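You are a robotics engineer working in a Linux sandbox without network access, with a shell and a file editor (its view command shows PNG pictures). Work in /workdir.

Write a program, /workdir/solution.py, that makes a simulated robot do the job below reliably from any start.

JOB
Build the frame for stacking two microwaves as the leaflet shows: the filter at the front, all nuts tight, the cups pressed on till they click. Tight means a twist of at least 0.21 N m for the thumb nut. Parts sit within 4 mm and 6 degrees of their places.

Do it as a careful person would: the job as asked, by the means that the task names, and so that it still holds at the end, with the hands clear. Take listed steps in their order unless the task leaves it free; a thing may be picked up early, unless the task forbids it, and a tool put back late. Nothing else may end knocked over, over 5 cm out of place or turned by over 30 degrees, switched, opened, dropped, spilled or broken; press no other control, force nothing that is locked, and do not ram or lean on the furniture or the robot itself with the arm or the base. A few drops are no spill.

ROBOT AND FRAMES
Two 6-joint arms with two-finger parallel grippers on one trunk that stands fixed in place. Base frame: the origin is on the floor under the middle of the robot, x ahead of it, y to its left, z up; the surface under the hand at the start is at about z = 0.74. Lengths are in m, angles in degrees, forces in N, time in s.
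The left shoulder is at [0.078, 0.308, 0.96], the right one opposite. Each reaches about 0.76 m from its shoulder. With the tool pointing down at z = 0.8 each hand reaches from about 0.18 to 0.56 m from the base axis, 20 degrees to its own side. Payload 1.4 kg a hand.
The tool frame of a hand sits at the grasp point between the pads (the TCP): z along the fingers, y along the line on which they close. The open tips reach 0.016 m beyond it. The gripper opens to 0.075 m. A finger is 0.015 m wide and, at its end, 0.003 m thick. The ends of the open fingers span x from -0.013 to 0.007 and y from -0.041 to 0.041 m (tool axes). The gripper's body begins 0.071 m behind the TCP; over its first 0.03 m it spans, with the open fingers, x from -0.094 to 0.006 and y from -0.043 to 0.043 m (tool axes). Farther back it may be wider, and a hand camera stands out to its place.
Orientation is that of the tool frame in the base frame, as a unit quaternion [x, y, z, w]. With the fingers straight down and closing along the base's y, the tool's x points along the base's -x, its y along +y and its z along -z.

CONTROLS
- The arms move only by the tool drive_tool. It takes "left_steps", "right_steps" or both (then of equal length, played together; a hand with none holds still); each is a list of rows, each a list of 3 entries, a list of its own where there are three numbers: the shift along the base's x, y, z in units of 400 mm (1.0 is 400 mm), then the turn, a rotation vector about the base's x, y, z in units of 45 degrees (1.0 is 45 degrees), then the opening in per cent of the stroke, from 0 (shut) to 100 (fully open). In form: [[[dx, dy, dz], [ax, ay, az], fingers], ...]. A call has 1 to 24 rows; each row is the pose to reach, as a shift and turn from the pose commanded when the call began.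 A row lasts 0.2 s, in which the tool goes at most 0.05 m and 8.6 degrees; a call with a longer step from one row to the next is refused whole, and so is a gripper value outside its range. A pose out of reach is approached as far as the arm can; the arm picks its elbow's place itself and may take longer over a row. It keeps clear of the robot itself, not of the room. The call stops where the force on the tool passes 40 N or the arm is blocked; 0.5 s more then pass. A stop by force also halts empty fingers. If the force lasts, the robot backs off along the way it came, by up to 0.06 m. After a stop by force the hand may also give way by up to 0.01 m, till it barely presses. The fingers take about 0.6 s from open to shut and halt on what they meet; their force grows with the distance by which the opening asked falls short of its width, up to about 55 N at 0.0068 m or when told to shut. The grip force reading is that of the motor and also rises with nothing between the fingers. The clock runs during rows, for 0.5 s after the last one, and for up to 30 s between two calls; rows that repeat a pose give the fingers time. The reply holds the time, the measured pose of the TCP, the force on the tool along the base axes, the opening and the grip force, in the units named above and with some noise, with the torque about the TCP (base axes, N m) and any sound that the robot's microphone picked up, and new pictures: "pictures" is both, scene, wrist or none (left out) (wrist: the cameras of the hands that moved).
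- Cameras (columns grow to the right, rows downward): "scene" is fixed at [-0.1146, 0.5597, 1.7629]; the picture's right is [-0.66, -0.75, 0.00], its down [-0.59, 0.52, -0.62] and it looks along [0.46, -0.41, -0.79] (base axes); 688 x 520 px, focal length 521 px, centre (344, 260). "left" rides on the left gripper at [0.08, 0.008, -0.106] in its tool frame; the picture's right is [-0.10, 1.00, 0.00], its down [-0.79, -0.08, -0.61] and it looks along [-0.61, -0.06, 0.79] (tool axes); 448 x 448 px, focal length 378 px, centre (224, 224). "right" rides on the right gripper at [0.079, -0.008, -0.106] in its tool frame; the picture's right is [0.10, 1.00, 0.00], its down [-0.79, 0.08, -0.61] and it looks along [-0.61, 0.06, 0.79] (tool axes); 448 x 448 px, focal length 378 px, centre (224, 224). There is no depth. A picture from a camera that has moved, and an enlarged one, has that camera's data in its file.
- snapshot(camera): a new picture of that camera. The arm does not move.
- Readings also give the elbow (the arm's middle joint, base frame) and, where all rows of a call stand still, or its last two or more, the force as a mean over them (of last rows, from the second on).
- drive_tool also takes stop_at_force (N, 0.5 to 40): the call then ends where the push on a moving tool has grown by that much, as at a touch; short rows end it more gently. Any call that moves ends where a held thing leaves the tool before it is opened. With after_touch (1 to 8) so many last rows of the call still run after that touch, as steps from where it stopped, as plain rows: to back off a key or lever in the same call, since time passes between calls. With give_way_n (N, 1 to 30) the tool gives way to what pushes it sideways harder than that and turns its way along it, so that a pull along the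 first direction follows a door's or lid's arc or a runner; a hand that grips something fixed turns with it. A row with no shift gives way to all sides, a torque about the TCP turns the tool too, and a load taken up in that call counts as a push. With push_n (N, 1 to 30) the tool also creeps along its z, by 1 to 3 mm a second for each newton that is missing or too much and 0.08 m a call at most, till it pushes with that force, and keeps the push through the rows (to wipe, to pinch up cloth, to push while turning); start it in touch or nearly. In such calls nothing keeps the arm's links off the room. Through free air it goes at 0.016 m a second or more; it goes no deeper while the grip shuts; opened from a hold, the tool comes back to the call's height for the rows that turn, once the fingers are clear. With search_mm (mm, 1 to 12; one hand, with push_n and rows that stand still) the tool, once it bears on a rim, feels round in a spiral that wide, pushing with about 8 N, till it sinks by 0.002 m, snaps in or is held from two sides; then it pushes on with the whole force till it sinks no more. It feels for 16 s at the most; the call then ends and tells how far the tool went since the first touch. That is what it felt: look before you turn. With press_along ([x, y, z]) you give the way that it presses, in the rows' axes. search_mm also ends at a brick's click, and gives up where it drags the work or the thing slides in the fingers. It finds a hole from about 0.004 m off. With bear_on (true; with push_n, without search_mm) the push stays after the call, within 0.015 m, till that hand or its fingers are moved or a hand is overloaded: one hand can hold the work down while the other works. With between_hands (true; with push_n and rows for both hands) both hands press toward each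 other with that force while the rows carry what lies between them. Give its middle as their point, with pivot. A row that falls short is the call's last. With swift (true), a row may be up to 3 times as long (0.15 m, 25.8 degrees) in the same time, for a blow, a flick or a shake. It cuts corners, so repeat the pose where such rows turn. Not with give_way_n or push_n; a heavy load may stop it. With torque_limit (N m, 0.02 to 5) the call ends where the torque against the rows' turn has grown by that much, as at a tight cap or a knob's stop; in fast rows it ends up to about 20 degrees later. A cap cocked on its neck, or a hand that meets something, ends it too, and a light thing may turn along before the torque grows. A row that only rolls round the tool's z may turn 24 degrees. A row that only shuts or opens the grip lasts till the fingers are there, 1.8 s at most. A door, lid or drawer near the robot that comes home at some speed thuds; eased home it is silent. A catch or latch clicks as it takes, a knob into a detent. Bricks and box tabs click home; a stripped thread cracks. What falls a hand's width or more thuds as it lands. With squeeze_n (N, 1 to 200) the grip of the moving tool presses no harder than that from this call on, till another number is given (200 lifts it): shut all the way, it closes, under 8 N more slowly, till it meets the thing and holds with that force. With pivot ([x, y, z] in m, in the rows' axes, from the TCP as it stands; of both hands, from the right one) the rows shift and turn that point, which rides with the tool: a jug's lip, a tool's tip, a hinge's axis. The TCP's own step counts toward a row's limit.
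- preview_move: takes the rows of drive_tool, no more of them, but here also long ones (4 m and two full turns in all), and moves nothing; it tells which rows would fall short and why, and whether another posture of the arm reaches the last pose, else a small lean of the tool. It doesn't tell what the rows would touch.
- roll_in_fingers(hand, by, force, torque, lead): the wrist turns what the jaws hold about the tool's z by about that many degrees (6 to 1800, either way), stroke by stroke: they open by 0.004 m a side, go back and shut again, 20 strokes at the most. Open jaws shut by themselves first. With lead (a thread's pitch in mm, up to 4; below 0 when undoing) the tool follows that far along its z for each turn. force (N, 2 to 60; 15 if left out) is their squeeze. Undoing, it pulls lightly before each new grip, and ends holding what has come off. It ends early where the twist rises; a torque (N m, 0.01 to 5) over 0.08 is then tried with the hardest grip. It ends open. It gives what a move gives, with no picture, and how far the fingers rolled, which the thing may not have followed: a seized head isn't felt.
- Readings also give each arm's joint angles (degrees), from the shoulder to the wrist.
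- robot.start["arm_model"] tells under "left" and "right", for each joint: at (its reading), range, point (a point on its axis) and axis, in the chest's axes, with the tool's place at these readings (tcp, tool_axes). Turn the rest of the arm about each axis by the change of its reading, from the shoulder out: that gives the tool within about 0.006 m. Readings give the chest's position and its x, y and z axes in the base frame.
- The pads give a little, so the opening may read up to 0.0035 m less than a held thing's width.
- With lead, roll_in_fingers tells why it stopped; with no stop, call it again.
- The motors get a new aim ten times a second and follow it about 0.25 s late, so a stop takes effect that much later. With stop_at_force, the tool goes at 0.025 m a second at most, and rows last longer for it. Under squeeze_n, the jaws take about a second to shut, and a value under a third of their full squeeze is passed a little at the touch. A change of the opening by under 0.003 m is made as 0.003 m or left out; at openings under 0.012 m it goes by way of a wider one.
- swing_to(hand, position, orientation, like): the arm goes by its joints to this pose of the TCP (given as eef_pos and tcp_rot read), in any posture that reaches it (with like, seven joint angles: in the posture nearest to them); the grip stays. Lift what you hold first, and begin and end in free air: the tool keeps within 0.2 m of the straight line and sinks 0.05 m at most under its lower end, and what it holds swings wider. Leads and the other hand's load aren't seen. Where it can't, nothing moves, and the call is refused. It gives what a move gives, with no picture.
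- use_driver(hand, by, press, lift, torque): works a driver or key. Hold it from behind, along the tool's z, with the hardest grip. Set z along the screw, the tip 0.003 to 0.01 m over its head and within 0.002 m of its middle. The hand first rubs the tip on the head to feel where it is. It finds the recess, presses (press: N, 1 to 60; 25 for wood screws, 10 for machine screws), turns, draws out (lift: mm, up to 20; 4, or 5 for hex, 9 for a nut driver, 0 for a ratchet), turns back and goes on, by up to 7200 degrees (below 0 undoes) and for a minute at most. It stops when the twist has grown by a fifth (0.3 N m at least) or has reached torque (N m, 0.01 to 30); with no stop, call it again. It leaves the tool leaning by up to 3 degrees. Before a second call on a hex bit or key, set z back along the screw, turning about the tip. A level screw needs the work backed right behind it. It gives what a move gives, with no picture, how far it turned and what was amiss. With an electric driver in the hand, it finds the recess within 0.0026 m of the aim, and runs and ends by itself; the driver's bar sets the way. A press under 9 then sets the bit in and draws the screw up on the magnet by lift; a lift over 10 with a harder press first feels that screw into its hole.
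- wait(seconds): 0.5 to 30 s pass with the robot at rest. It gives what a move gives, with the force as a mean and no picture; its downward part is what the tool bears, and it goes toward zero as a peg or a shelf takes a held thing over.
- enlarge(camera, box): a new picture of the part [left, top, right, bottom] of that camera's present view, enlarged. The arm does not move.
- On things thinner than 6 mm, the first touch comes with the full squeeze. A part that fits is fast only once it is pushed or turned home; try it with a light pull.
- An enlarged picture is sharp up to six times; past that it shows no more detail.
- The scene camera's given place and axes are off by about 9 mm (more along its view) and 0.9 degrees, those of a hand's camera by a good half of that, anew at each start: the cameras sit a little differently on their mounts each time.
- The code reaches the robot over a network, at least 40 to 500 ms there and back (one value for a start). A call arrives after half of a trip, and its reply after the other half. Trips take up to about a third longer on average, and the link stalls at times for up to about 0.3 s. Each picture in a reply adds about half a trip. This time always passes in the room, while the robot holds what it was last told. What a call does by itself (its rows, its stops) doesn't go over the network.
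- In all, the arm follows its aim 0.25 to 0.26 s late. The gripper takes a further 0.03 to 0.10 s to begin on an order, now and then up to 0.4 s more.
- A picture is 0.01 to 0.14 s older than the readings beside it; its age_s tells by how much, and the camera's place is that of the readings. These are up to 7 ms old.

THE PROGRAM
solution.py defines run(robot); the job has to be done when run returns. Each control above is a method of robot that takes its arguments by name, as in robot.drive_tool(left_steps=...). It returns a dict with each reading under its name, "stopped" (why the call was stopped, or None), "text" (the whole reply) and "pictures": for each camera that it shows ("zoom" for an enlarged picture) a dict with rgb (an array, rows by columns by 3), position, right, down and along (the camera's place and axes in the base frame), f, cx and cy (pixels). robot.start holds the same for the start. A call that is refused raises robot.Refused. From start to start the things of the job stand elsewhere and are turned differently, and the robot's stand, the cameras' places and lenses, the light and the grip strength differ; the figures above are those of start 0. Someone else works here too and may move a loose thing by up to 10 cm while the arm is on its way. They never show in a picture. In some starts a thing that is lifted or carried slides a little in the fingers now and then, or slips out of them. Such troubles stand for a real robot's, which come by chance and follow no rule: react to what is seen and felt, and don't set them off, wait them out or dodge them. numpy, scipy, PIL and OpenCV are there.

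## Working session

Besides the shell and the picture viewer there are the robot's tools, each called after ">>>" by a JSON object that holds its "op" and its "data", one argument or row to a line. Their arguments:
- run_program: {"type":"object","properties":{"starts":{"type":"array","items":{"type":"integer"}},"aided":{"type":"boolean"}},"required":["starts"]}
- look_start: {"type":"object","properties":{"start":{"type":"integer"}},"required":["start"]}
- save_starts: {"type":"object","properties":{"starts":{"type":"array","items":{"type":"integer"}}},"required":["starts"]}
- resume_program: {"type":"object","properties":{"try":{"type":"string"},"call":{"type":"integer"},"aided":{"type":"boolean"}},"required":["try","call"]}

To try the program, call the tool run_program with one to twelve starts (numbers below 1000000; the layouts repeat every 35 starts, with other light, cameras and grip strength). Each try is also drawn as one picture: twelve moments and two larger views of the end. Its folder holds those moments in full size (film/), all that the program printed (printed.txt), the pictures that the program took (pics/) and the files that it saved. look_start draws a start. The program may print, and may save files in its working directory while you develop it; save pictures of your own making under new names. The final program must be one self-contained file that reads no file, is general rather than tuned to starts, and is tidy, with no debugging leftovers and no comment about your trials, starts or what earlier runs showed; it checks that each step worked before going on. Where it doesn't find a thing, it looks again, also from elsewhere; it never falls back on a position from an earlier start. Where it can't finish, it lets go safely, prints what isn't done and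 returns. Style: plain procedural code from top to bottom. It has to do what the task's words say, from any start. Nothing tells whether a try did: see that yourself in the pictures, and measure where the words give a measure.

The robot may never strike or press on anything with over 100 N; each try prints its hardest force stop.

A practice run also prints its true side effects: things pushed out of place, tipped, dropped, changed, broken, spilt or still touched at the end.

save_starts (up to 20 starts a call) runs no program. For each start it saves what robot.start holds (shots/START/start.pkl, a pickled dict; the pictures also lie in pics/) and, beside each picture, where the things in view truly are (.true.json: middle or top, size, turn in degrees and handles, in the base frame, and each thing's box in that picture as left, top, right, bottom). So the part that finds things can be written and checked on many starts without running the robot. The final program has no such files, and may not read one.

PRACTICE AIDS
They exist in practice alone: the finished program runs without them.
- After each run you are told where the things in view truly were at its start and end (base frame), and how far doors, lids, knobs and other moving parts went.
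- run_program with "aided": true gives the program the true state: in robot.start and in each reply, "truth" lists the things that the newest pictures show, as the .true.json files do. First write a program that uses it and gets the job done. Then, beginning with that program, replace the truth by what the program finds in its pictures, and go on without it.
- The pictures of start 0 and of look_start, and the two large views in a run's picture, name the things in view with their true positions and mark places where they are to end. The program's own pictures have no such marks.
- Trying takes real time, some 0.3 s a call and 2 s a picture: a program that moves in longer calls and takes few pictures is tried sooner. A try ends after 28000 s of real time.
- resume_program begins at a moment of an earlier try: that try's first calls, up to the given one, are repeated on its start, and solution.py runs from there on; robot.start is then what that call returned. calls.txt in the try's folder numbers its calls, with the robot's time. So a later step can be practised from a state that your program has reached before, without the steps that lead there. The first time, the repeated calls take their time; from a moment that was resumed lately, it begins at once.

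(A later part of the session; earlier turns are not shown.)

```bash
cd /workdir; cat src/50_motion.py src/60_survey.py
```

```text
# ---------------------------------------------------------------- moving the arms

FRICTION = np.array([0.3, 0.6, 0.5, 0.35, 0.35, 0.3])  # by how much each joint trails its command
STIFFNESS = np.array([80, 80, 80, 10, 10, 10]) * DEG
LEVER = np.array([0.5, 0.5, 0.4, 0.28, 0.22, 0.15]) * DEG
OWN_BODY = bundle(ROBOT_SOLIDS)
PARK = np.array([-35.0, -15, 95, 75, 90, 0])
UP = np.array([0, 0, 1.0])
RETREAT = 0.015
LIFT = shift(z=RETREAT)
SOUNDS = []
MISSED = {}  # kind: where a part was when it fell, or where it was looked for in vain


class Setback(Exception):
    """A step did not work out."""


def lost(name, how):
    """Gives up a part that is not where it should be; the setback to raise."""
    kind = BODY[name]['kind']
    MISSED[kind] = where(name)
    if BODY[name]['parent'] in SIDE:
        ARM[BODY[name]['parent']]['held'] = None
    forget(name)
    return Setback('a %s %s' % (kind, how))


def call(robot, control, **arguments):
    try:
        reply = getattr(robot, control)(**arguments)
    except robot.Refused as refusal:
        raise Setback('%s was refused: %s' % (control, refusal))
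    if 'left_eef_pos' in reply:
        take_readings(reply)
    SOUNDS.extend(line for line in reply['text'].splitlines() if line.startswith('heard'))
    dbg_call(control, arguments, reply)  #dbg
    return reply


def send(robot, hand, poses, hold=0, pictures='none', **options):
    """Plays commanded tool poses, with the hand's present grip."""
    arm, poses = ARM[hand], list(poses) + [poses[-1]] * hold
    for first in range(0, len(poses), 24):
        before, some = arm['command'], poses[first:first + 24]
        options[hand + '_steps'] = [[((pose[:3, 3] - before[:3, 3]) / 0.4).tolist(),
                                     (untwist(pose @ inverse(before))[3:] / (45 * DEG)).tolist(), arm['grip']] for pose in some]
        reply = call(robot, 'drive_tool', pictures=pictures, **options)
        arm['command'] = some[-1]
        if reply['stopped'] or 'out of reach' in reply['text']:
            arm.update(command=arm['read'], synced=False)
            if 'other arm' in reply['text']:
                ARM[OTHER[hand]]['berth'] = min(0.04, ARM[OTHER[hand]]['berth'] + 0.005)
            break
    if arm['held'] and (arm['opening'] < 1.2 * MM or 'left the tool' in (reply['stopped'] or '')):
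        raise lost(arm['held'], 'slipped out of the fingers')
    return reply


def snapshot(robot, hand):
    """A picture by a hand's camera, with fresh readings, taken at rest."""
    return make_view(send(robot, hand, [ARM[hand]['command']], pictures='wrist')['pictures'][hand], hand + ' camera')


def synchronise(robot, hand):
    """Makes the commanded pose known again after a stop; the tool must be in free air."""
    arm = ARM[hand]
    if not arm['synced']:
        arm['synced'] = True
        call(robot, 'swing_to', hand=hand, position=arm['command'][:3, 3].tolist(),
             orientation=Rotation.from_matrix(arm['command'][:3, :3]).as_quat().tolist())


def solve(hand, tool):
    """True joint angles for a tool pose in the room, or None."""
    return arm_joints(hand, inverse(BODY[hand + ' base']['pose']) @ tool)


def as_read(hand, q):
    read = q
    for _ in range(4):
        read = q - joint_errors(hand, read)
    return read


def joint_room(hand, q):
    """Degrees left to the nearest joint limit."""
    if q is None:
        return -99.0
    q = q - ARM[hand]['terms'][:6]
    return min((q - USABLE_LOW).min(), (HIGH - q).min())


def fixtures(hand, ignore=(), floor=0.04):
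    """The solids that a hand must keep clear of; the floor stands for all that may lie on the table unseen."""
    solids = [placed(TABLE_SOLID, shift(z=floor)), placed(LEAFLET_SOLID, where('plate'))] + ROBOT_SOLIDS
    for name in things():
        if name not in ignore and BODY[name]['parent'] != hand:
            solids += body_solids(name)
    return solids


def obstacles(hand):
    """The fixtures and the other arm, with the room that it needs to lower what it holds."""
    other = ARM[OTHER[hand]]
    solids = arm_solids(OTHER[hand], other['berth'])
    if other['held']:
        drop = np.clip(where(other['held'])[2, 3] - TABLE - 0.03, 0, 0.08)
        solids += [placed(planes, shift(z=-drop)) for planes in solids]
    return bundle(fixtures(hand) + solids)


def tool_balls(opening, load=None):
    """Balls that fill the gripper, and the load (kind, pose in the tool frame) if there is one."""
    finger = FINGER_BALLS + (0, opening / 2, 0, 0)
    racks = [(x, s * (opening / 2 + 0.015), -0.066, 0.012) for x in (-0.085, -0.05, -0.012) for s in (1, -1)]
    balls = [finger, finger * (1, -1, 1, 1), racks, TOOL_BALLS]
    if load:
        own = SHAPE[load[0]]['balls']
        balls.append(np.c_[moved(load[1], own[:, :3]), own[:, 3]])
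    return np.vstack(balls)


def load_of(hand):
    held = ARM[hand]['held']
    return held and (BODY[held]['kind'], BODY[held]['pose'])


def gap(scene, centres, radii):
    planes, starts = scene
    depths = np.maximum.reduceat(planes[:, :3] @ centres.T + planes[:, 3:], starts, axis=0)
    return (depths.min(axis=0) - radii).min()


def clearance(hand, q, scene, balls):
    """The room round an arm, or what is left of the margin that its controller keeps from the robot's body."""
    frames = true_frames(hand, q)
    parts = [(frames[6], balls), (frames[2], LINK_BALLS[2]), (frames[3], LINK_BALLS[3])]
    room = gap(scene, np.vstack([moved(frame, own[:, :3]) for frame, own in parts]),
               np.concatenate([own[:, 3] for _, own in parts]))
    if frames[6, 0, 3] > 0.38 or room < 0:
        return room
    read = arm_frames(hand, q - joint_errors(hand, q))[6]
    return min(room, gap(OWN_BODY, moved(read, balls[:, :3]), balls[:, 3]) - ARM[hand]['margin'])


def travel(a, b):
    """Roughly how far some part of the arm goes between two postures, in metres."""
    return np.linalg.norm((b - a) * LEVER)


def plan(hand, goal, margin=0.025):
    """Postures by way of which the arm gets to the goal with room to spare, or None."""
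    scene, balls = obstacles(hand), tool_balls(max(ARM[hand]['opening'], ARM[hand]['grip'] * 0.75 * MM), load_of(hand))
    start = true_joints(hand)
    ends = [(q, clearance(hand, q, scene, balls) - MM) for q in (start, goal)]

    def free(a, b):
        for share in RANDOM.permutation(np.linspace(0, 1, int(travel(a, b) / 0.015) + 2)):
            q = a + (b - a) * share
            if clearance(hand, q, scene, balls) < min([margin] + [room + 0.1 * travel(q, end) for end, room in ends]):
                return False
        return True

    if free(start, goal):
        return [goal]
    for scatter in (6, 12, 20, 35):
        ways = []
        for _ in range(60):
            offset = (RANDOM.normal(size=6) * (0.5, 0.7, 0.7, 1, 0.5, 0.5) - (0, 0.7, 0.3, 0, 0, 0)) * scatter
            shares = RANDOM.uniform(0, 1, 1) if RANDOM.random() < 0.4 else RANDOM.uniform(0, 0.2, 2) * (1, -1) + (0, 1)
            ways.append([start] + [np.clip(start + (goal - start) * share + offset, USABLE_LOW + 5, HIGH - 5)
                                   for share in shares] + [goal])
        for way in sorted(ways, key=lambda way: sum(map(travel, way[:-1], way[1:]))):
            if all(map(free, way[:-1], way[1:])):
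                return way[1:]
    return None


def rows_to(hand, before, after, pace):
    """Commanded poses from one commanded posture to another, at a share of the top speed."""
    count = 1
    while True:
        poses = [arm_frames(hand, before + (after - before) * i / count)[6] for i in range(count + 1)]
        worst = max(max(np.linalg.norm(a[:3, 3] - b[:3, 3]) / 0.048, angle_between(a, b) / 8.3)
                    for a, b in zip(poses[:-1], poses[1:])) / pace
        if worst <= 1:
            return poses[1:]
        count = int(math.ceil(count * worst))


def sag(hand, q):
    """What has to be added to the joints' commands to bear the load."""
    return (weight_torques(hand, q) - weight_torques(hand, q, weight_of(hand))) / STIFFNESS


def bearing(hand, point, force):
    """What has to be added to the joints' commands for a point of the tool to bear on something with a force."""
    frames = true_frames(hand, true_joints(hand))
    return np.r_[force, np.cross(moved(frames[6], point), force)] @ joint_twists(hand, frames) / STIFFNESS


def commands(hand, postures, pace, extras=None):
    """Commanded poses that lead the arm through true postures, ahead of it by what its joints trail and by some extras."""
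    arm = ARM[hand]
    postures = [as_read(hand, q) for q in [solve(hand, where(hand))] + postures]
    before, poses = arm_joints(hand, arm['command']), []
    ahead, turned = before - postures[0] - sag(hand, postures[0]), postures[0]
    for q, extra in zip(postures[1:], extras or [0.0] * len(postures)):
        moving = np.abs(q - turned) * LEVER > 0.15 * MM
        ahead = np.where(moving, np.sign(q - turned) * FRICTION, ahead)
        turned = np.where(moving, q, turned)
        after = np.clip(q + ahead + sag(hand, q) + extra, LOW, HIGH)
        poses += rows_to(hand, before, after, pace)
        before = after
    return poses


def go(robot, hand, q):
    """Goes to a posture through free air; False if there is no way."""
    way, load = plan(hand, q), load_of(hand)
    if not way:
        return False
    synchronise(robot, hand)
    reply = send(robot, hand, commands(hand, way, 0.4 if load and load[0] not in COLOUR else 1.0), 1)
    if reply['stopped']:
        raise Setback('the %s arm was stopped on its way' % hand)
    return 'other arm' not in reply['text']


def park(robot, hand):
    if travel(true_joints(hand), PARK) > 0.05:
        go(robot, hand, PARK)


def line(start, goal, step):
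    """Poses along the straight way to a goal."""
    count = int(max(np.linalg.norm(goal[:3, 3] - start[:3, 3]), angle_between(start, goal) * 0.004) / step) + 1
    return [between(start, goal, (i + 1) / count) for i in range(count)]


def postures_for(hand, tools):
    postures = [solve(hand, tool) for tool in tools]
    if min(joint_room(hand, q) for q in postures) < -2:
        raise Setback('a pose is out of reach')
    return postures


def glide(robot, hand, goal, step=0.02, hold=1):
    """Takes the tool along a straight line; the other hand makes way if need be."""
    for _ in range(2):
        reply = send(robot, hand, commands(hand, postures_for(hand, line(where(hand), goal, step)), 1.0), hold)
        if 'other arm' not in reply['text'] or ARM[OTHER[hand]]['held']:
            return
        park(robot, OTHER[hand])


def miss(hand, goal, points):
    """How far some points of the tool are from where the goal has them."""
    return moved(where(hand), points) - moved(goal, points)


def backed(command, back, distance):
    """A command moved by a distance along a retreat, which is given as a motion of the room."""
    return between(command, back @ command, distance / RETREAT)


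def sink(robot, hand, depth, back=LIFT):
    """Lowers the command slowly."""
    send(robot, hand, [backed(ARM[hand]['command'], back, -step) for step in np.linspace(0, depth, 6)[1:]], 1)


def come_in(robot, hand, command, back=LIFT):
    """Goes to a command by way of a short retreat, so that the joints' friction always acts alike."""
    way = [backed(command, back, away * MM) for away in (15, 15, 11, 7, 4, 2, 0)]
    send(robot, hand, line(ARM[hand]['command'], way[0], 0.01) + way[1:], 1)


def hover(robot, hand, goal, points, near, tries=4, back=LIFT, askew=1.5):
    """Brings some points of the tool to their goals, correcting the command by what the readings show."""
    centre = moved(goal, np.mean(points, axis=0))
    for attempt in range(tries):
        off = miss(hand, goal, points)
        dbg_hover(hand, goal, off)  #dbg
        if max(np.linalg.norm(off * (1, 1, 0.3), axis=1).max() / near, angle_between(where(hand), goal) / askew) < 1 + attempt / 5:
            return
        error = untwist(shift(*-centre) @ where(hand) @ inverse(goal) @ shift(*centre))
        gain = 0.9 if np.abs(off).max() > 5 * MM else np.array([0.65, 0.65, 0.45, 0.5, 0.5, 0.5])
        come_in(robot, hand, about(centre, *np.split(-gain * error, 2)) @ ARM[hand]['command'], back)


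def press(robot, hand, point, force, pace=0.3):
    """Sets the joints' commands off their readings so that a point of the tool bears on something with a force."""
    arm = ARM[hand]
    before = arm_joints(hand, arm['command'])
    after = np.clip(arm_joints(hand, arm['read']) + bearing(hand, point, force) + sag(hand, arm['q']), LOW, HIGH)
    return send(robot, hand, rows_to(hand, before, after, min(pace, travel(before, after) * 8 + 0.01)), 1)


def relax(robot, hand):
    """Takes the push out of an arm that touches something."""
    press(robot, hand, (0, 0, 0), np.zeros(3))


def want_opening(hand, opening):
    """Sets the opening that the next rows ask for."""
    ARM[hand]['grip'] = float(np.clip(opening / 0.075 * 100, 0, 100))


def set_grip(robot, hand, opening, hold=0, **options):
    want_opening(hand, opening)
    return send(robot, hand, [ARM[hand]['command']], hold, **options)


def viewing_pose(hand, target, distance, attitude):
    """The tool pose with this attitude that shows the target above the fingers in the picture."""
    ray = np.array([0, -0.2, 1]) / math.hypot(0.2, 1)
    offset = moved(attitude @ BODY[hand + ' camera']['pose'], ray * distance)
    return shift(*(np.array(target) - offset)) @ attitude


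def look(robot, hand, target, distance, yaw, tilt, side=0.0, name=None):
    """A picture of a point, from the reachable place most like the one asked for that shows it, and a panel from aside."""
    scene, balls = obstacles(hand), tool_balls(ARM[hand]['opening'], load_of(hand))
    screens = ROBOT_SOLIDS + arm_solids(OTHER[hand]) + [
        planes for other in things() if other not in (name, ARM[hand]['held']) for planes in body_solids(other)]
    changes = block(range(-120, 121, 15), range(-48, 49, 8), (0, -0.15, 0.15, 0.3, 0.6, 1.0))
    for more_yaw, more_tilt, farther in changes[np.argsort(np.sum((changes / (30, 12, 0.15)) ** 2, axis=1))]:
        tool = viewing_pose(hand, target, distance * (1 + farther), pointing(yaw + more_yaw, tilt + more_tilt, side))
        eye, q = (tool @ BODY[hand + ' camera']['pose'])[:3, 3], solve(hand, tool)
        if name and BODY[name]['kind'] in PANELS and abs((eye - target) @ where(name)[:3, 1]) < 0.42 * np.linalg.norm(eye - target):
            continue
        if joint_room(hand, q) < 4 or clearance(hand, q, scene, balls) < 0.025:
            continue
        if not hidden(eye, np.array([target], float), screens, 0.025)[0] and go(robot, hand, q):
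            return snapshot(robot, hand)
    return None


# ---------------------------------------------------------------- finding the plate and calibrating

# Point of the plate, distance, yaw, tilt and sideways tilt of the left hand's views of it.
PLATE_VIEWS = [((-0.09, 0.03), 0.36, -50, -10, 0), ((-0.1, 0.17), 0.27, -10, -20, 0), ((-0.1, 0.15), 0.3, -100, -15, 0),
               ((0.1, 0.18), 0.3, -50, 0, 0), ((0.12, 0.2), 0.28, 15, 15, 0), ((0.1, 0.2), 0.3, -10, 0, 25),
               ((-0.09, 0.17), 0.27, 45, -10, 0), ((0.0, 0.15), 0.33, -20, 0, -25), ((-0.1, -0.12), 0.33, -75, 20, 0)]


def label_in(view):
    """The plate's pose in the room as its red label gives it, or None."""
    mask = cv2.morphologyEx(np.uint8(colour_mask(view, 'red')), cv2.MORPH_CLOSE, np.ones((9, 9), np.uint8))
    for contour in cv2.findContours(mask, cv2.RETR_EXTERNAL, cv2.CHAIN_APPROX_NONE)[0]:
        points = on_level(view, contour[:, 0] + 0.5, TABLE + 3 * MM)
        (x, y), (narrow, wide), angle = cv2.minAreaRect(np.float32(points[:, :2]))
        if narrow > wide:
            narrow, wide, angle = wide, narrow, angle + 90
        if 0.03 < narrow < 0.055 and 0.115 < wide < 0.17:
            return shift(x, y, TABLE) @ turn(2, (angle + 90) % 180 - 90) @ shift(0.09)
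    return None


def calibrate(robot):
    """Finds the plate, and the errors of both arms and cameras from views of it."""
    put_body('plate', 'plate', None, shift(0.43, 0, TABLE), spread(80, 80, 0.01, 0.001, 0.001, 10))
    prior = (FILTER['cov'].copy(), {name: body['pose'] for name, body in BODY.items()},
             {hand: arm['terms'].copy() for hand, arm in ARM.items()})
    sightings = []

    def note(hand, fit):
        sightings.append((hand, {key: ARM[hand][key] for key in POSTURE}, fit))
        adjust(prior, sightings)

    for hand, s in SIDE.items():
        park(robot, OTHER[hand])
        for x, y in ((0.34, 0), (0.3, 0.12), (0.3, -0.12), (0.42, 0.1), (0.42, -0.1)):
            target = moved(where('plate'), (-0.09, 0, 0)) if sightings else (x, y, TABLE)
            view = look(robot, hand, target, 0.36, -50 * s, -10)
            pose = view and label_in(view)
            if pose is not None:
                label = adjoint(shift(-0.09))
                note(hand, dict(pose=inverse(where(view['camera'])) @ pose, pull=np.zeros(6),
                                information=np.linalg.inv(label @ spread(4, 4, 15, 30, 30, 2.5) @ label.T)))
                break
        if not sightings:
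            raise Setback('the plate is not to be seen')
        seen = 0
        for number, ((x, y), distance, yaw, tilt, side) in enumerate(PLATE_VIEWS * 2):
            if number:
                view = look(robot, hand, moved(where('plate'), (x, s * y, 0.01)), distance, s * yaw, tilt, s * side)
            fit = view and match(view, 'plate')
            dbg_sight(view, 'plate', fit, fit and fit['support'] > 0.78)  #dbg
            if fit and fit['support'] > 0.78:
                note(hand, fit)
                seen += 1
            if seen >= 7 and number >= len(PLATE_VIEWS) - 1:
                break
        if seen < 4:
            raise Setback('the %s hand cannot make out the plate' % hand)


# ---------------------------------------------------------------- looking over the table

# Point beside the plate, yaw and tilt of the left hand's views of its side of the table.
TABLE_VIEWS = [((-0.2, 0.38), 25, -20), ((-0.2, 0.62), 40, -20), ((0.02, 0.62), 30, -20), ((0.0, 0.4), 80, 0),
               ((0.22, 0.52), 15, -10), ((0.22, 0.28), 0, -10), ((0.22, 0.1), -15, 0), ((-0.22, 0.1), -100, -10)]
# Where to begin the search for a long part: its place beside the plate, and the reach of the search.
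LONG_PARTS = {'rail': (shift(0, 0.32), (0.22, 0.08, 25)), 'short vent': (shift(0, 0.075), (0.08, 0.02, 6)),
              'long vent': (shift(0.23) @ turn(2, 90), (0.2, 0.08, 25)),
              'filter': (shift(-0.22) @ turn(2, 90), (0.2, 0.08, 25))}


def views_of_table(robot, hand, scatter=0.0):
    """Pictures of one side of the table, one after the other, from places that scatter by so much."""
    s = SIDE[hand]
    park(robot, OTHER[hand])
    for (x, y), yaw, tilt in TABLE_VIEWS:
        dx, dy, more_yaw = RANDOM.normal(0, (1, 1, 400)) * scatter
        view = look(robot, hand, moved(where('plate'), (x + dx, s * y + dy, 0)), 0.42, s * yaw + more_yaw, tilt)
        if view:
            review(view)
            yield view


def enter_long(evidence, kind, near, reach, rests):
    """Enters the long part of this kind that the evidence shows near a place; gives its name or None."""
    near = shift(near[0, 3], near[1, 3], TABLE) @ turn(2, math.atan2(near[1, 0], near[0, 0]) / DEG)
    score, pose = max((long_guess(evidence, kind, rest, near, reach) for rest in rests), key=lambda guess: guess[0])
    dbg_log('long', kind, score, None if pose is None else pose[:3, 3])  #dbg
    if score < 0.08:
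        return None
    name = new_name(kind)
    put_body(name, kind, None, pose, spread(6, 3, 3, 2, 0.7, 1))
    return name


def survey(robot):
    """Finds the parts that lie round the plate."""
    evidence = [evidence_in(view) for hand in ('right', 'left') for view in views_of_table(robot, hand)]
    for s in (1, -1):
        place, reach = LONG_PARTS['rail']
        rail = enter_long(evidence, 'rail', where('plate') @ shift(y=s * place[1, 3]), reach, RESTS['rail'][:1])
        if rail:
            place, reach = LONG_PARTS['short vent']
            enter_long(evidence, 'short vent', where(rail) @ shift(y=s * place[1, 3]), reach, PANEL_RESTS[:1])
    for kind in ('long vent', 'filter'):
        place, reach = LONG_PARTS[kind]
        enter_long(evidence, kind, where('plate') @ place, reach, PANEL_RESTS[:1])


def look_from_shoulder(robot, hand, point, distance, name=None, more_yaw=0.0):
    """A picture of a point from the side on which the hand's shoulder lies."""
    x, y = point[0] - 0.06, point[1] - 0.3 * SIDE[hand]
    tilt = float(np.clip((math.hypot(x, y) - 0.5) * 100, -20, 20))
    return look(robot, hand, point, distance, math.atan2(y, x) / DEG + more_yaw, tilt, name=name)


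def search_long(robot, kind, near, reach):
    """Looks for a long part round a place from several sides; gives its name or None."""
    evidence = []
    for hand in SIDE:
        if SIDE[hand] * near[1, 3] > -0.2:
            park(robot, OTHER[hand])
            for along, more_yaw in ((-0.3, -30), (0.3, 30), (0, 0)):
                point = moved(near, (along * SHAPE[kind]['size'], 0, 0))
                view = look_from_shoulder(robot, hand, (*point[:2], TABLE), 0.42, more_yaw=more_yaw)
                if view:
                    evidence.append(evidence_in(view))
    return enter_long(evidence, kind, near, reach, RESTS[kind])
```

```bash
cd /workdir; cat src/70_grasps.py src/80_handling.py
```

```text
# ---------------------------------------------------------------- choosing grasps

def grasps_of(kind, aims, yaws, bites, step=7.5, play=14):
    """Grasps that aim at some points (x, z) of a part, as (cost, width, opening, tool pose)."""
    form, grasps = SHAPE[kind], []
    for x, z in aims:
        for yaw, tilt, _ in block(yaws, np.arange(-180, 180, step), (0,)):
            aim = shift(x * MM, 0, z * MM) @ pointing(yaw, tilt)
            planes = placed(form['solids'][0], inverse(aim))
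            entry = min(offset / normal for normal, offset in planes[:, 2:] if normal < -1e-6)
            width = np.ptp(moved(inverse(aim), form['corners'])[:, 1])
            cost = abs(x) / 60 + (0 if kind in ('nut', 'cup') else abs((yaw + 45) % 90 - 45) / 5)
            grasps += [(cost + 0.1 * rank ** 2, width, width + play * MM, aim @ shift(z=bite * MM - entry - FINGERTIP))
                       for rank, bite in enumerate(bites)]
    return grasps


FINGERTIP = 0.016
ROUND, SQUARE, OBLONG = range(0, 360, 15), range(0, 360, 90), (0, 180)
# For each kind: the usual grasps, then those kept for parts that are hard to get at.
GRASPS = {
    'pillar': [grasps_of('pillar', [(0, 0)], ROUND, (30, 22, 15, 10)),
               grasps_of('pillar', [(0, 9), (0, 16)], ROUND, (22, 15, 10), 4)],
    'nut': [grasps_of('nut', [(0, 2)], ROUND, (12, 9, 7)), grasps_of('nut', [(0, 4)], ROUND, (16, 12, 8), 4, 10)],
    'cup': [grasps_of('cup', [(0, 0)], ROUND, (14, 12, 10)), grasps_of('cup', [(0, 4)], ROUND, (22, 16, 11), 4, 10)],
    'stop': [grasps_of('stop', [(0, 13)], ROUND, (20, 15, 11, 8)),
             grasps_of('stop', [(0, 2), (0, 16), (0, 19)], ROUND, (15, 11, 8), 4)],
    'rail': [grasps_of('rail', [(13, 0)], OBLONG, (17, 12, 9))],
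    **{kind: [grasps_of(kind, [(0, 14)], OBLONG, (22, 17), play=27)] for kind in PANELS},
}
GRASPS['filter'].append(grasps_of('filter', [(x, 14) for x in range(-160, 161, 40)], OBLONG, (13,), play=15))
SQUEEZE = {'pillar': 30, 'nut': 20, 'cup': 4, 'stop': 25, 'rail': 55, **dict.fromkeys(PANELS, 55)}
# The turns that leave a part as it is.
TWINS = {kind: [turn(2, yaw) for yaw in yaws] for kind, yaws in dict(
    pillar=SQUARE, nut=ROUND, cup=ROUND, stop=OBLONG, rail=(0,), **dict.fromkeys(PANELS, OBLONG)).items()}
TWINS['pillar'] += [twin @ turn(0, 180) for twin in TWINS['pillar']]
# How high a part is lifted over its place before it goes down.
RISE = {'pillar': 0.095, 'rail': 0.055, 'nut': 0.04, 'cup': 0.035, 'stop': 0.035, **dict.fromkeys(PANELS, 0.075)}


def standoff(tool):
    """The pose from which a grasp is looked at and approached."""
    return shift(z=0.02) @ tool @ shift(z=-0.045)


def leanings(kind, pose, most, level):
    """A pose with the cost nil, and for a panel those that it can be leant into about some level, with their costs."""
    hinge = shift(z=level)
    leans = range(-most, most + 1, 3) if kind in PANELS and abs(pose[2, 2]) > 0.7 else (0,)
    return [(abs(lean) / 4, pose @ hinge @ turn(0, lean) @ inverse(hinge)) for lean in leans]


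def effort(hand, tool, rise, slack=0.0):
    """How awkward it is for an arm to hold this pose and to rise from it."""
    steepness = math.acos(min(1.0, max(-1.0, -tool[2, 2]))) / DEG
    room = joint_room(hand, solve(hand, tool)) + 3 * slack if steepness < 75 else 0
    if room > 3.5:
        room = min(room, joint_room(hand, solve(hand, shift(z=rise) @ tool)) + 3 * slack)
    return (steepness / 40) ** 2 + (6 / room) ** 2 if room > 3.5 else math.inf


def best_pose(hand, choices, grasp, opening, scene, rise, limit=math.inf, slack=0.0):
    """Of some (cost, pose) of a part, the cheapest that the hand can hold it in; (limit, None) if none is under the limit."""
    best, balls = (limit, None), tool_balls(opening) - (0, 0, 0, 2 * MM * slack)
    rated = [(cost + effort(hand, pose @ grasp, rise, slack), pose) for cost, pose in choices if cost < limit]
    for cost, pose in sorted(rated, key=lambda entry: entry[0]):
        if cost >= best[0] - 0.05:
            break
        room = math.inf
        for tool in (pose @ grasp, shift(z=rise) @ pose @ grasp, standoff(pose @ grasp)):
            if room > MM:
                q = solve(hand, tool)
                room = min(room, clearance(hand, q, scene, balls)) if joint_room(hand, q) > 0 else 0
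        if room > MM and cost + (2.5 * MM / room) ** 2 < best[0]:
            best = cost + (2.5 * MM / room) ** 2, pose
    return best


def goal_choices(name, place):
    """The poses in which a part may go to its place on the plate; a long one is best not swung round."""
    kind = BODY[name]['kind']
    twins = [where('plate') @ place @ twin for twin in TWINS[kind]]
    return [(cost + angle_between(twin, where(name)) / (20 if kind in PANELS else 900), pose)
            for twin in twins for cost, pose in leanings(kind, twin, 15, -0.022)]


def relay_choices(name, place):
    """Poses in which a small part may be put down on the plate to be taken anew, the more like its place the better."""
    kind, side = BODY[name]['kind'], np.sign(place[1, 3])
    choices = []
    for number, rest in enumerate(RESTS[kind][:{'stop': 3, 'cup': 1}.get(kind, 2)]):
        for yaw in range(0, 360, 30):
            for twin in TWINS[kind][:2] if not number or kind == 'stop' else TWINS[kind][::1 + (kind == 'nut')]:
                turned = turn(2, yaw) @ rest @ twin
                if number:
                    cost = 6 + (-abs(turned[0, 2]) if kind == 'pillar' else turned[0, 2] - 0.5 * side * turned[1, 2])
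                else:
                    cost = min(angle_between(turned, other) for other in TWINS[kind]) / 45
                choices += [(cost + more, where('plate') @ shift(x, side * y, 3 * MM) @ turned)
                            for more, x, y in ((0, 0.03, 0.08), (0.5, 0.0, -0.08), (0.3, -0.02, 0.13))]
    return [(cost, pose) for cost, pose in choices
            if all(other == name or np.linalg.norm((where(other) - pose)[:2, 3]) > 0.06 for other in things() if other != 'plate')]


def choose_grasp(name, hands, ends, coming=()):
    """The hand, its pose, the part's pose and width in it and the opening, for the best grasp that also serves one of the ends."""
    kind, pose = BODY[name]['kind'], where(name)
    floor = np.clip(moved(pose, SHAPE[kind]['corners'])[:, 2].min() - TABLE, 0, 0.008)
    starts, best = leanings(kind, pose, 48, 0.014), (math.inf, None)
    for tier, hand in [(tier, hand) for tier in range(len(GRASPS[kind])) for hand in hands]:
        if tier and best[0] < 8:
            break
        scene = bundle(fixtures(hand, [name], floor) + list(coming))
        grasps = [(tier + cost + angle_between(pose @ grasp, where(hand)) / 300, width, opening, grasp)
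                  for cost, width, opening, grasp in GRASPS[kind][tier] if (pose @ grasp)[2, 2] < -0.2]
        least = [cost + min(more + effort(hand, start @ grasp, 0.05) for more, start in starts) for cost, *_, grasp in grasps]
        for index in np.argsort(least):
            cost, width, opening, grasp = grasps[index]
            if least[index] >= best[0]:
                break
            first, start = best_pose(hand, starts, grasp, opening, scene, 0.05, best[0] - cost)
            if start is not None:
                last, end = best_pose(hand, ends, grasp, width + 0.008, scene, RISE[kind], best[0] - cost - first)
                if end is not None:
                    best = cost + first + last, (hand, start @ grasp, inverse(grasp), width, opening)
    dbg_log('grasp', name, len(ends), '%.1f' % best[0], best[1] and (best[1][0], 'steep %.0f' % (math.acos(-best[1][1][2, 2]) / DEG), round(best[1][3] / MM), 'lean %.0f' % angle_between(best[1][1] @ best[1][2], pose), (best[1][2][:3, 3] / MM).round(), solve(best[1][0], best[1][1]).round()))  #dbg
    return best[1]


# ---------------------------------------------------------------- picking up and putting down

def built():
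    return [name for name in things() if BODY[name]['parent'] == 'plate']


def follow_plate(view):
    """Notices when the arm, or the plate with all that is on it, is not quite where it is expected."""
    best = match(view, 'plate', riders=built())
    for name, push, support in ((BODY[view['camera']]['parent'], np.diag(WANDER * 5) ** 2, 0.82),
                                ('plate', spread(3, 3, 0.5, 0.05, 0.05, 0.5), 0.72),
                                ('plate', spread(15, 15, 0.5, 0.05, 0.05, 3), 0.72)):
        if not best or best['support'] > 0.72:
            return
        loosen(name, push)
        fit = match(view, 'plate', riders=built())
        dbg_log('FOLLOW %s %.2f' % (name, best['support']), fit and '%.2f n %d sur %.1f' % (fit['support'], fit['count'], fit['surprise']), fit and fmt(untwist(inverse(inverse(where(view['camera'])) @ where('plate')) @ fit['pose'])))  #dbg
        if fit and fit['support'] > max(support, best['support'] + 0.15) and fit['count'] > 80 and fit['surprise'] < 4:
            blur = np.linalg.inv(np.eye(6) + fit['information'] @ spread(0.7, 0.7, 0.7, 0.15, 0.15, 0.15))
            return fuse('plate', view['camera'], fit['pose'], blur @ fit['information'], blur @ fit['pull'])
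        loosen(name, -push)


def register(view):
    """Ties a picture to the plate and to what is built on it."""
    follow_plate(view)
    sight(view, 'plate', support=0.7)
    for name in built():
        sight(view, name, support=0.65)


def nearest(kind, point, reach=math.inf):
    """The loose part of a kind that is nearest to a point, those on the same side first; or None."""
    distances = {name: np.linalg.norm((where(name)[:3, 3] - point) * (1, 2, 0)) for name in loose(kind)}
    return min((name for name in distances if distances[name] < reach), key=distances.get, default=None)


def inspect(view, name):
    """Fits a loose part anew from a close view; gives the name that it then has."""
    kind, pose = BODY[name]['kind'], where(name)
    if kind not in COLOUR or pose[2, 3] > TABLE + 0.045:
        register(view)
        if track(view, name, [spread(0.1, 0.1, 0.1, 0.1, 0.1, 0.1), spread(3, 3, 3, 3, 1, 1)]) is False:
            raise lost(name, 'is not where it was')
        return name
    share, seen = colour_share(view, name, pose)
    if seen < 0.75 and (share > 0.6 or seen < 0.1):
        register(view)
        sight(view, name)
        return name
    forget(name)
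    register(view)
    review(view)
    name = nearest(kind, pose[:3, 3], 0.06)
    if not name:
        MISSED[kind] = pose
        raise Setback('a %s is not where it was' % kind)
    return name


def look_near(robot, point, distance, more_yaw, name=None):
    """A picture of a point by the hand on its side, or None."""
    hand = 'left' if point[1] > 0 else 'right'
    park(robot, OTHER[hand])
    return look_from_shoulder(robot, hand, point, distance, name, more_yaw)


def ends_of(name):
    """The points of a long part that go into or over something, in the room."""
    return moved(where(name), np.array(FIT[BODY[name]['kind']][0]) * MM * (1, 1, 0))


def look_over(robot, name):
    """Measures both ends of a loose long part, from aslant; True if it is there."""
    pose, found = where(name), []
    lengthwise = BODY[name]['kind'] in PANELS and abs(pose[0, 0]) > 0.7
    for point, s in zip(ends_of(name), (1, -1)):
        view = look_near(robot, point * 0.7 + pose[:3, 3] * 0.3, 0.3, 55 * s * lengthwise, name)
        if view:
            register(view)
            found.append(sight(view, name))
    return any(found) and False not in found


def move(robot, hand, tool):
    """Goes to a tool pose through free air, with the other hand out of the way if need be."""
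    q = solve(hand, tool)
    if q is None or not go(robot, hand, q):
        park(robot, OTHER[hand])
        if q is None or not go(robot, hand, q):
            raise Setback('the %s hand finds no way' % hand)


def withdraw(robot, hand, height):
    """Lifts the tool straight up as far as it can, up to a height."""
    for share in (1, 0.85, 0.7, 0.5, 0.3):
        goal = shift(z=height * share) @ where(hand)
        if joint_room(hand, solve(hand, goal)) > -1:
            return glide(robot, hand, goal, 0.012)


def in_tool_axes(inside, cov):
    """A held part's covariance in its own axes from one in the tool's axes, about the point between the fingertips."""
    carry = adjoint(inverse(inside) @ shift(z=0.008))
    return carry @ cov @ carry.T


def aim_at(robot, name, place, hands, relay):
    """Brings a hand before a part, and looks at it till the choice of a grasp holds; gives its name and that choice."""
    kind, hand = BODY[name]['kind'], None
    for attempt in range(6):
        choice = None
        for ends, able in [(goal_choices, hands)] * (not relay) + [(relay_choices, SIDE)] * (kind in COLOUR):
            for some in ([hand] if hand in able else []), [other for other in able if other != hand]:
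                choice = choice or some and choose_grasp(name, some, ends(name, place))
        if choice:
            hand, before = choice[0], standoff(choice[1])
            off = max(np.abs(miss(hand, before, (0, 0, 0))).max() / 0.01, angle_between(where(hand), before) / 6)
            if attempt and off < 1 + attempt:
                return name, choice
            park(robot, OTHER[hand])
            want_opening(hand, choice[4])
            move(robot, hand, before)
            name = inspect(snapshot(robot, hand), name)
        elif attempt < 2:
            view = look_near(robot, where(name)[:3, 3], 0.22, 40 - 80 * attempt, name)
            name = inspect(view, name) if view else name
        else:
            break
    raise Setback('a %s is out of reach' % kind)


def draw_out(robot, hand):
    """Takes a leaning panel out so that its stand stays behind: righted if the arm can do that, else drawn the way it leans."""
    panel = where(ARM[hand]['held'])
    lean, foot = panel[:3, 2] * (1, 1, 0), moved(panel, (0, 0, -0.024))
    scene, balls = bundle(fixtures(hand, floor=0.0)), tool_balls(ARM[hand]['opening'], load_of(hand))
    ways = [(away, height, 1) for away, height, _ in block((0, 0.03, 0.06), (0.035, 0.055), (0,))]
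    for away, height, righting in ways + [(0.11 * share, 0.035, 0.35 * share) for share in (1, 0.8, 0.6, 0.4, 0.2, 0)]:
        goal = about(foot, height * UP + away * lean, righting * np.cross(lean, UP)) @ where(hand)
        postures = [solve(hand, between(where(hand), goal, share)) for share in (0.5, 1)]
        if all(joint_room(hand, q) > 0 and clearance(hand, q, scene, balls) > room for q, room in zip(postures, (0, 4 * MM))):
            break
    dbg_log('draw out', away, height, righting, lean)  #dbg
    glide(robot, hand, goal, 0.006)


def pull_clear(robot, hand):
    """Draws a rail out from under the robot's base, if its end reaches there."""
    under = 0.175 - moved(where(ARM[hand]['held']), SHAPE['rail']['corners'])[:, 0].min()
    if under > 0:
        glide(robot, hand, shift(z=0.01) @ where(hand), 0.004)
        glide(robot, hand, shift(x=under) @ where(hand), 0.006)


def pick(robot, name, place, hands, relay=False):
    """Takes up a part with a grasp that serves its place, or else a relay; gives the hand that holds it."""
    name, (hand, tool, inside, width, opening) = aim_at(robot, name, place, hands, relay)
    kind, arm = BODY[name]['kind'], ARM[hand]
    want_opening(hand, opening)
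    glide(robot, hand, between(tool, standoff(tool), 0.8), 0.01)
    glide(robot, hand, shift(z=0.002) @ tool @ shift(z=-0.015), 0.008, 0)
    glide(robot, hand, tool, 0.006)
    hover(robot, hand, tool, [(0, 0, FINGERTIP)], 1.7 * MM, 2, shift(*-RETREAT * tool[:3, 2]))
    if np.abs(miss(hand, tool, (0, 0, FINGERTIP))).max() > 7 * MM:
        arm['margin'] += 1.5 * MM * (not arm['synced'])
        glide(robot, hand, standoff(tool), 0.01)
        raise Setback('the fingers do not get round a %s' % kind)
    set_grip(robot, hand, 0, 2, squeeze_n=SQUEEZE[kind])
    dbg_log('closed', name, '%.1f of %.1f' % (ARM[hand]['opening'] / MM, width / MM), ARM[hand]['squeeze'], fmt(untwist(inverse(tool) @ where(hand))))  #dbg
    if not max(0.72 * width - 1.5 * MM, 1.2 * MM) < arm['opening'] < width + 5 * MM:
        set_grip(robot, hand, opening, 1)
        glide(robot, hand, standoff(tool), 0.01)
        raise lost(name, 'is not between the fingers')
    inside = twist(untwist(inverse(where(hand)) @ tool) * (1, 0, 1, 0, 1, 0)) @ inside
    unsure = spread(1.5, 1, 1.2, 3, 3, 5) if kind in COLOUR else spread(3, 0.5, 3, 1, 2, 0.5)
    put_body(name, kind, hand, inside, in_tool_axes(inside, unsure))
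    arm.update(held=name, taken=where(hand))
    if kind in PANELS:
        draw_out(robot, hand)
    elif kind == 'rail':
        pull_clear(robot, hand)
    withdraw(robot, hand, RISE[kind] - 0.035 if kind in PANELS else max(0.06, RISE[kind]))
    dbg_log('lifted', (ARM[hand]['read'] - ARM[hand]['command'])[:3, 3] / MM, miss(hand, shift(z=max(0.06, RISE[kind])) @ tool, (0, 0, 0)) / MM, ARM[hand]['force'])  #dbg
    measure_held(robot, hand)
    return hand


def edge_on(view, name, fit):
    """What is left of a panel's fit when it is seen from above: only the plane through the eye and its top edge."""
    top, along = np.array([0, 0, 0.024]), np.array([1.0, 0, 0])
    ray = (inverse(fit['pose'])[:3, 3] - top) * (0, 1, 1)
    across = np.cross(along, ray)
    free = np.array([[*along, 0, 0, 0], [*ray, 0, 0, 0], [*np.cross(top, along), *along], [*np.cross(top, across), *across]])
    blur = np.linalg.inv(np.eye(6) + fit['information'] @ free.T @ free * 10)
    return dict(fit, information=blur @ fit['information'], pull=blur @ fit['pull'], surprise=0.0)


def track(view, name, shifts, support=0.5):
    """Measures a body that may have shifted by one of some covariances, the least first; as sight does otherwise."""
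    fits = []
    for rank, cov in enumerate(shifts):
        loosen(name, cov)
        fit = match(view, name)
        loosen(name, -cov)
        if fit and BODY[name]['kind'] in PANELS and view['camera'].split()[0] == BODY[name]['parent']:
            fit = edge_on(view, name, fit)
        if fit and fit['surprise'] < 5:
            fits.append((fit['support'] - 0.002 * fit['surprise'] ** 2 - 0.05 * rank, rank, fit))
        if not fit or fits and max(fits)[0] > 0.9 - 0.05 * rank:
            break
    if not fits:
        dbg_sight(view, name, fit, False)  #dbg
        return fit and False
    _, rank, fit = max(fits)
    dbg_sight(view, name, dict(fit, note='rank %d' % rank), fit['support'] > support)  #dbg
    if fit['support'] > support:
        loosen(name, shifts[rank])
        fuse(name, view['camera'], fit['pose'], fit['information'], fit['pull'])
    return bool(fit['support'] > support)


def measure_held(robot, hand, view=None):
    """Makes sure that the hand still has its part, and measures it in a picture, by default the hand's own."""
    name = ARM[hand]['held']
    kind = BODY[name]['kind']
    view = view or snapshot(robot, hand)
    if ARM[hand]['opening'] < 1.2 * MM:
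        raise lost(name, 'slipped out of the fingers')
    register(view)
    scale = np.array([1, 0.3, 1, 1, 3, 1] if kind in COLOUR else [1, 0.1, 1, 0.2, 0.7, 0.05])
    shifts = [in_tool_axes(BODY[name]['pose'], spread(*scale * mm)) for mm in (0.2, 2, 6)]
    if track(view, name, shifts, 0.3 if kind == 'cup' else 0.5) is False and kind in COLOUR:
        raise Setback('the %s in the hand cannot be made out' % kind)


def release(robot, hand, parent):
    """Lets go of a part that is borne by something else, and draws back; gives its name."""
    arm = ARM[hand]
    name = arm['held']
    attach(name, parent)
    arm['held'] = None
    relax(robot, hand)
    set_grip(robot, hand, arm['opening'] + 0.012, 1)
    loosen(name, spread(1.5, 1.5, 3, 2, 2, 3) if BODY[name]['kind'] in COLOUR else spread(1.5, 1, 5, 2, 0.7, 0.3))
    withdraw(robot, hand, 0.06)
    return name


def reachable_end(hand, choices):
    """Of some (cost, pose) for the held part, the best one, in the plate's frame; or None."""
    name = ARM[hand]['held']
    scene = bundle(fixtures(hand, floor=0.0))
    end = best_pose(hand, choices, inverse(BODY[name]['pose']), ARM[hand]['opening'] + 0.006, scene,
                    RISE[BODY[name]['kind']], slack=1.0)[1]
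    return None if end is None else inverse(where('plate')) @ end


def tool_for(hand, end, height):
    """The tool pose that holds the part at a height over an end given in the plate's frame."""
    return shift(z=height) @ where('plate') @ end @ inverse(BODY[ARM[hand]['held']]['pose'])


def set_down(robot, hand, place):
    """Puts the held part on a free spot of the plate if it is small and there is one, else back where it was taken."""
    name = ARM[hand]['held']
    kind = BODY[name]['kind']
    end = reachable_end(hand, relay_choices(name, place)) if kind in COLOUR else None
    if end is None:
        end = inverse(where('plate')) @ ARM[hand]['taken'] @ BODY[name]['pose']
    move(robot, hand, tool_for(hand, end, RISE[kind]))
    register(snapshot(robot, hand))
    glide(robot, hand, tool_for(hand, end, 0.015), 0.008)
    hover(robot, hand, tool_for(hand, end, 0.012), [(0, 0, 0)], (3 if kind in COLOUR else 1) * MM, 3)
    sink(robot, hand, 0.013 + miss(hand, tool_for(hand, end, 0.008), (0, 0, 0))[2])
    name = release(robot, hand, None)
    inspect(snapshot(robot, hand), name)
```

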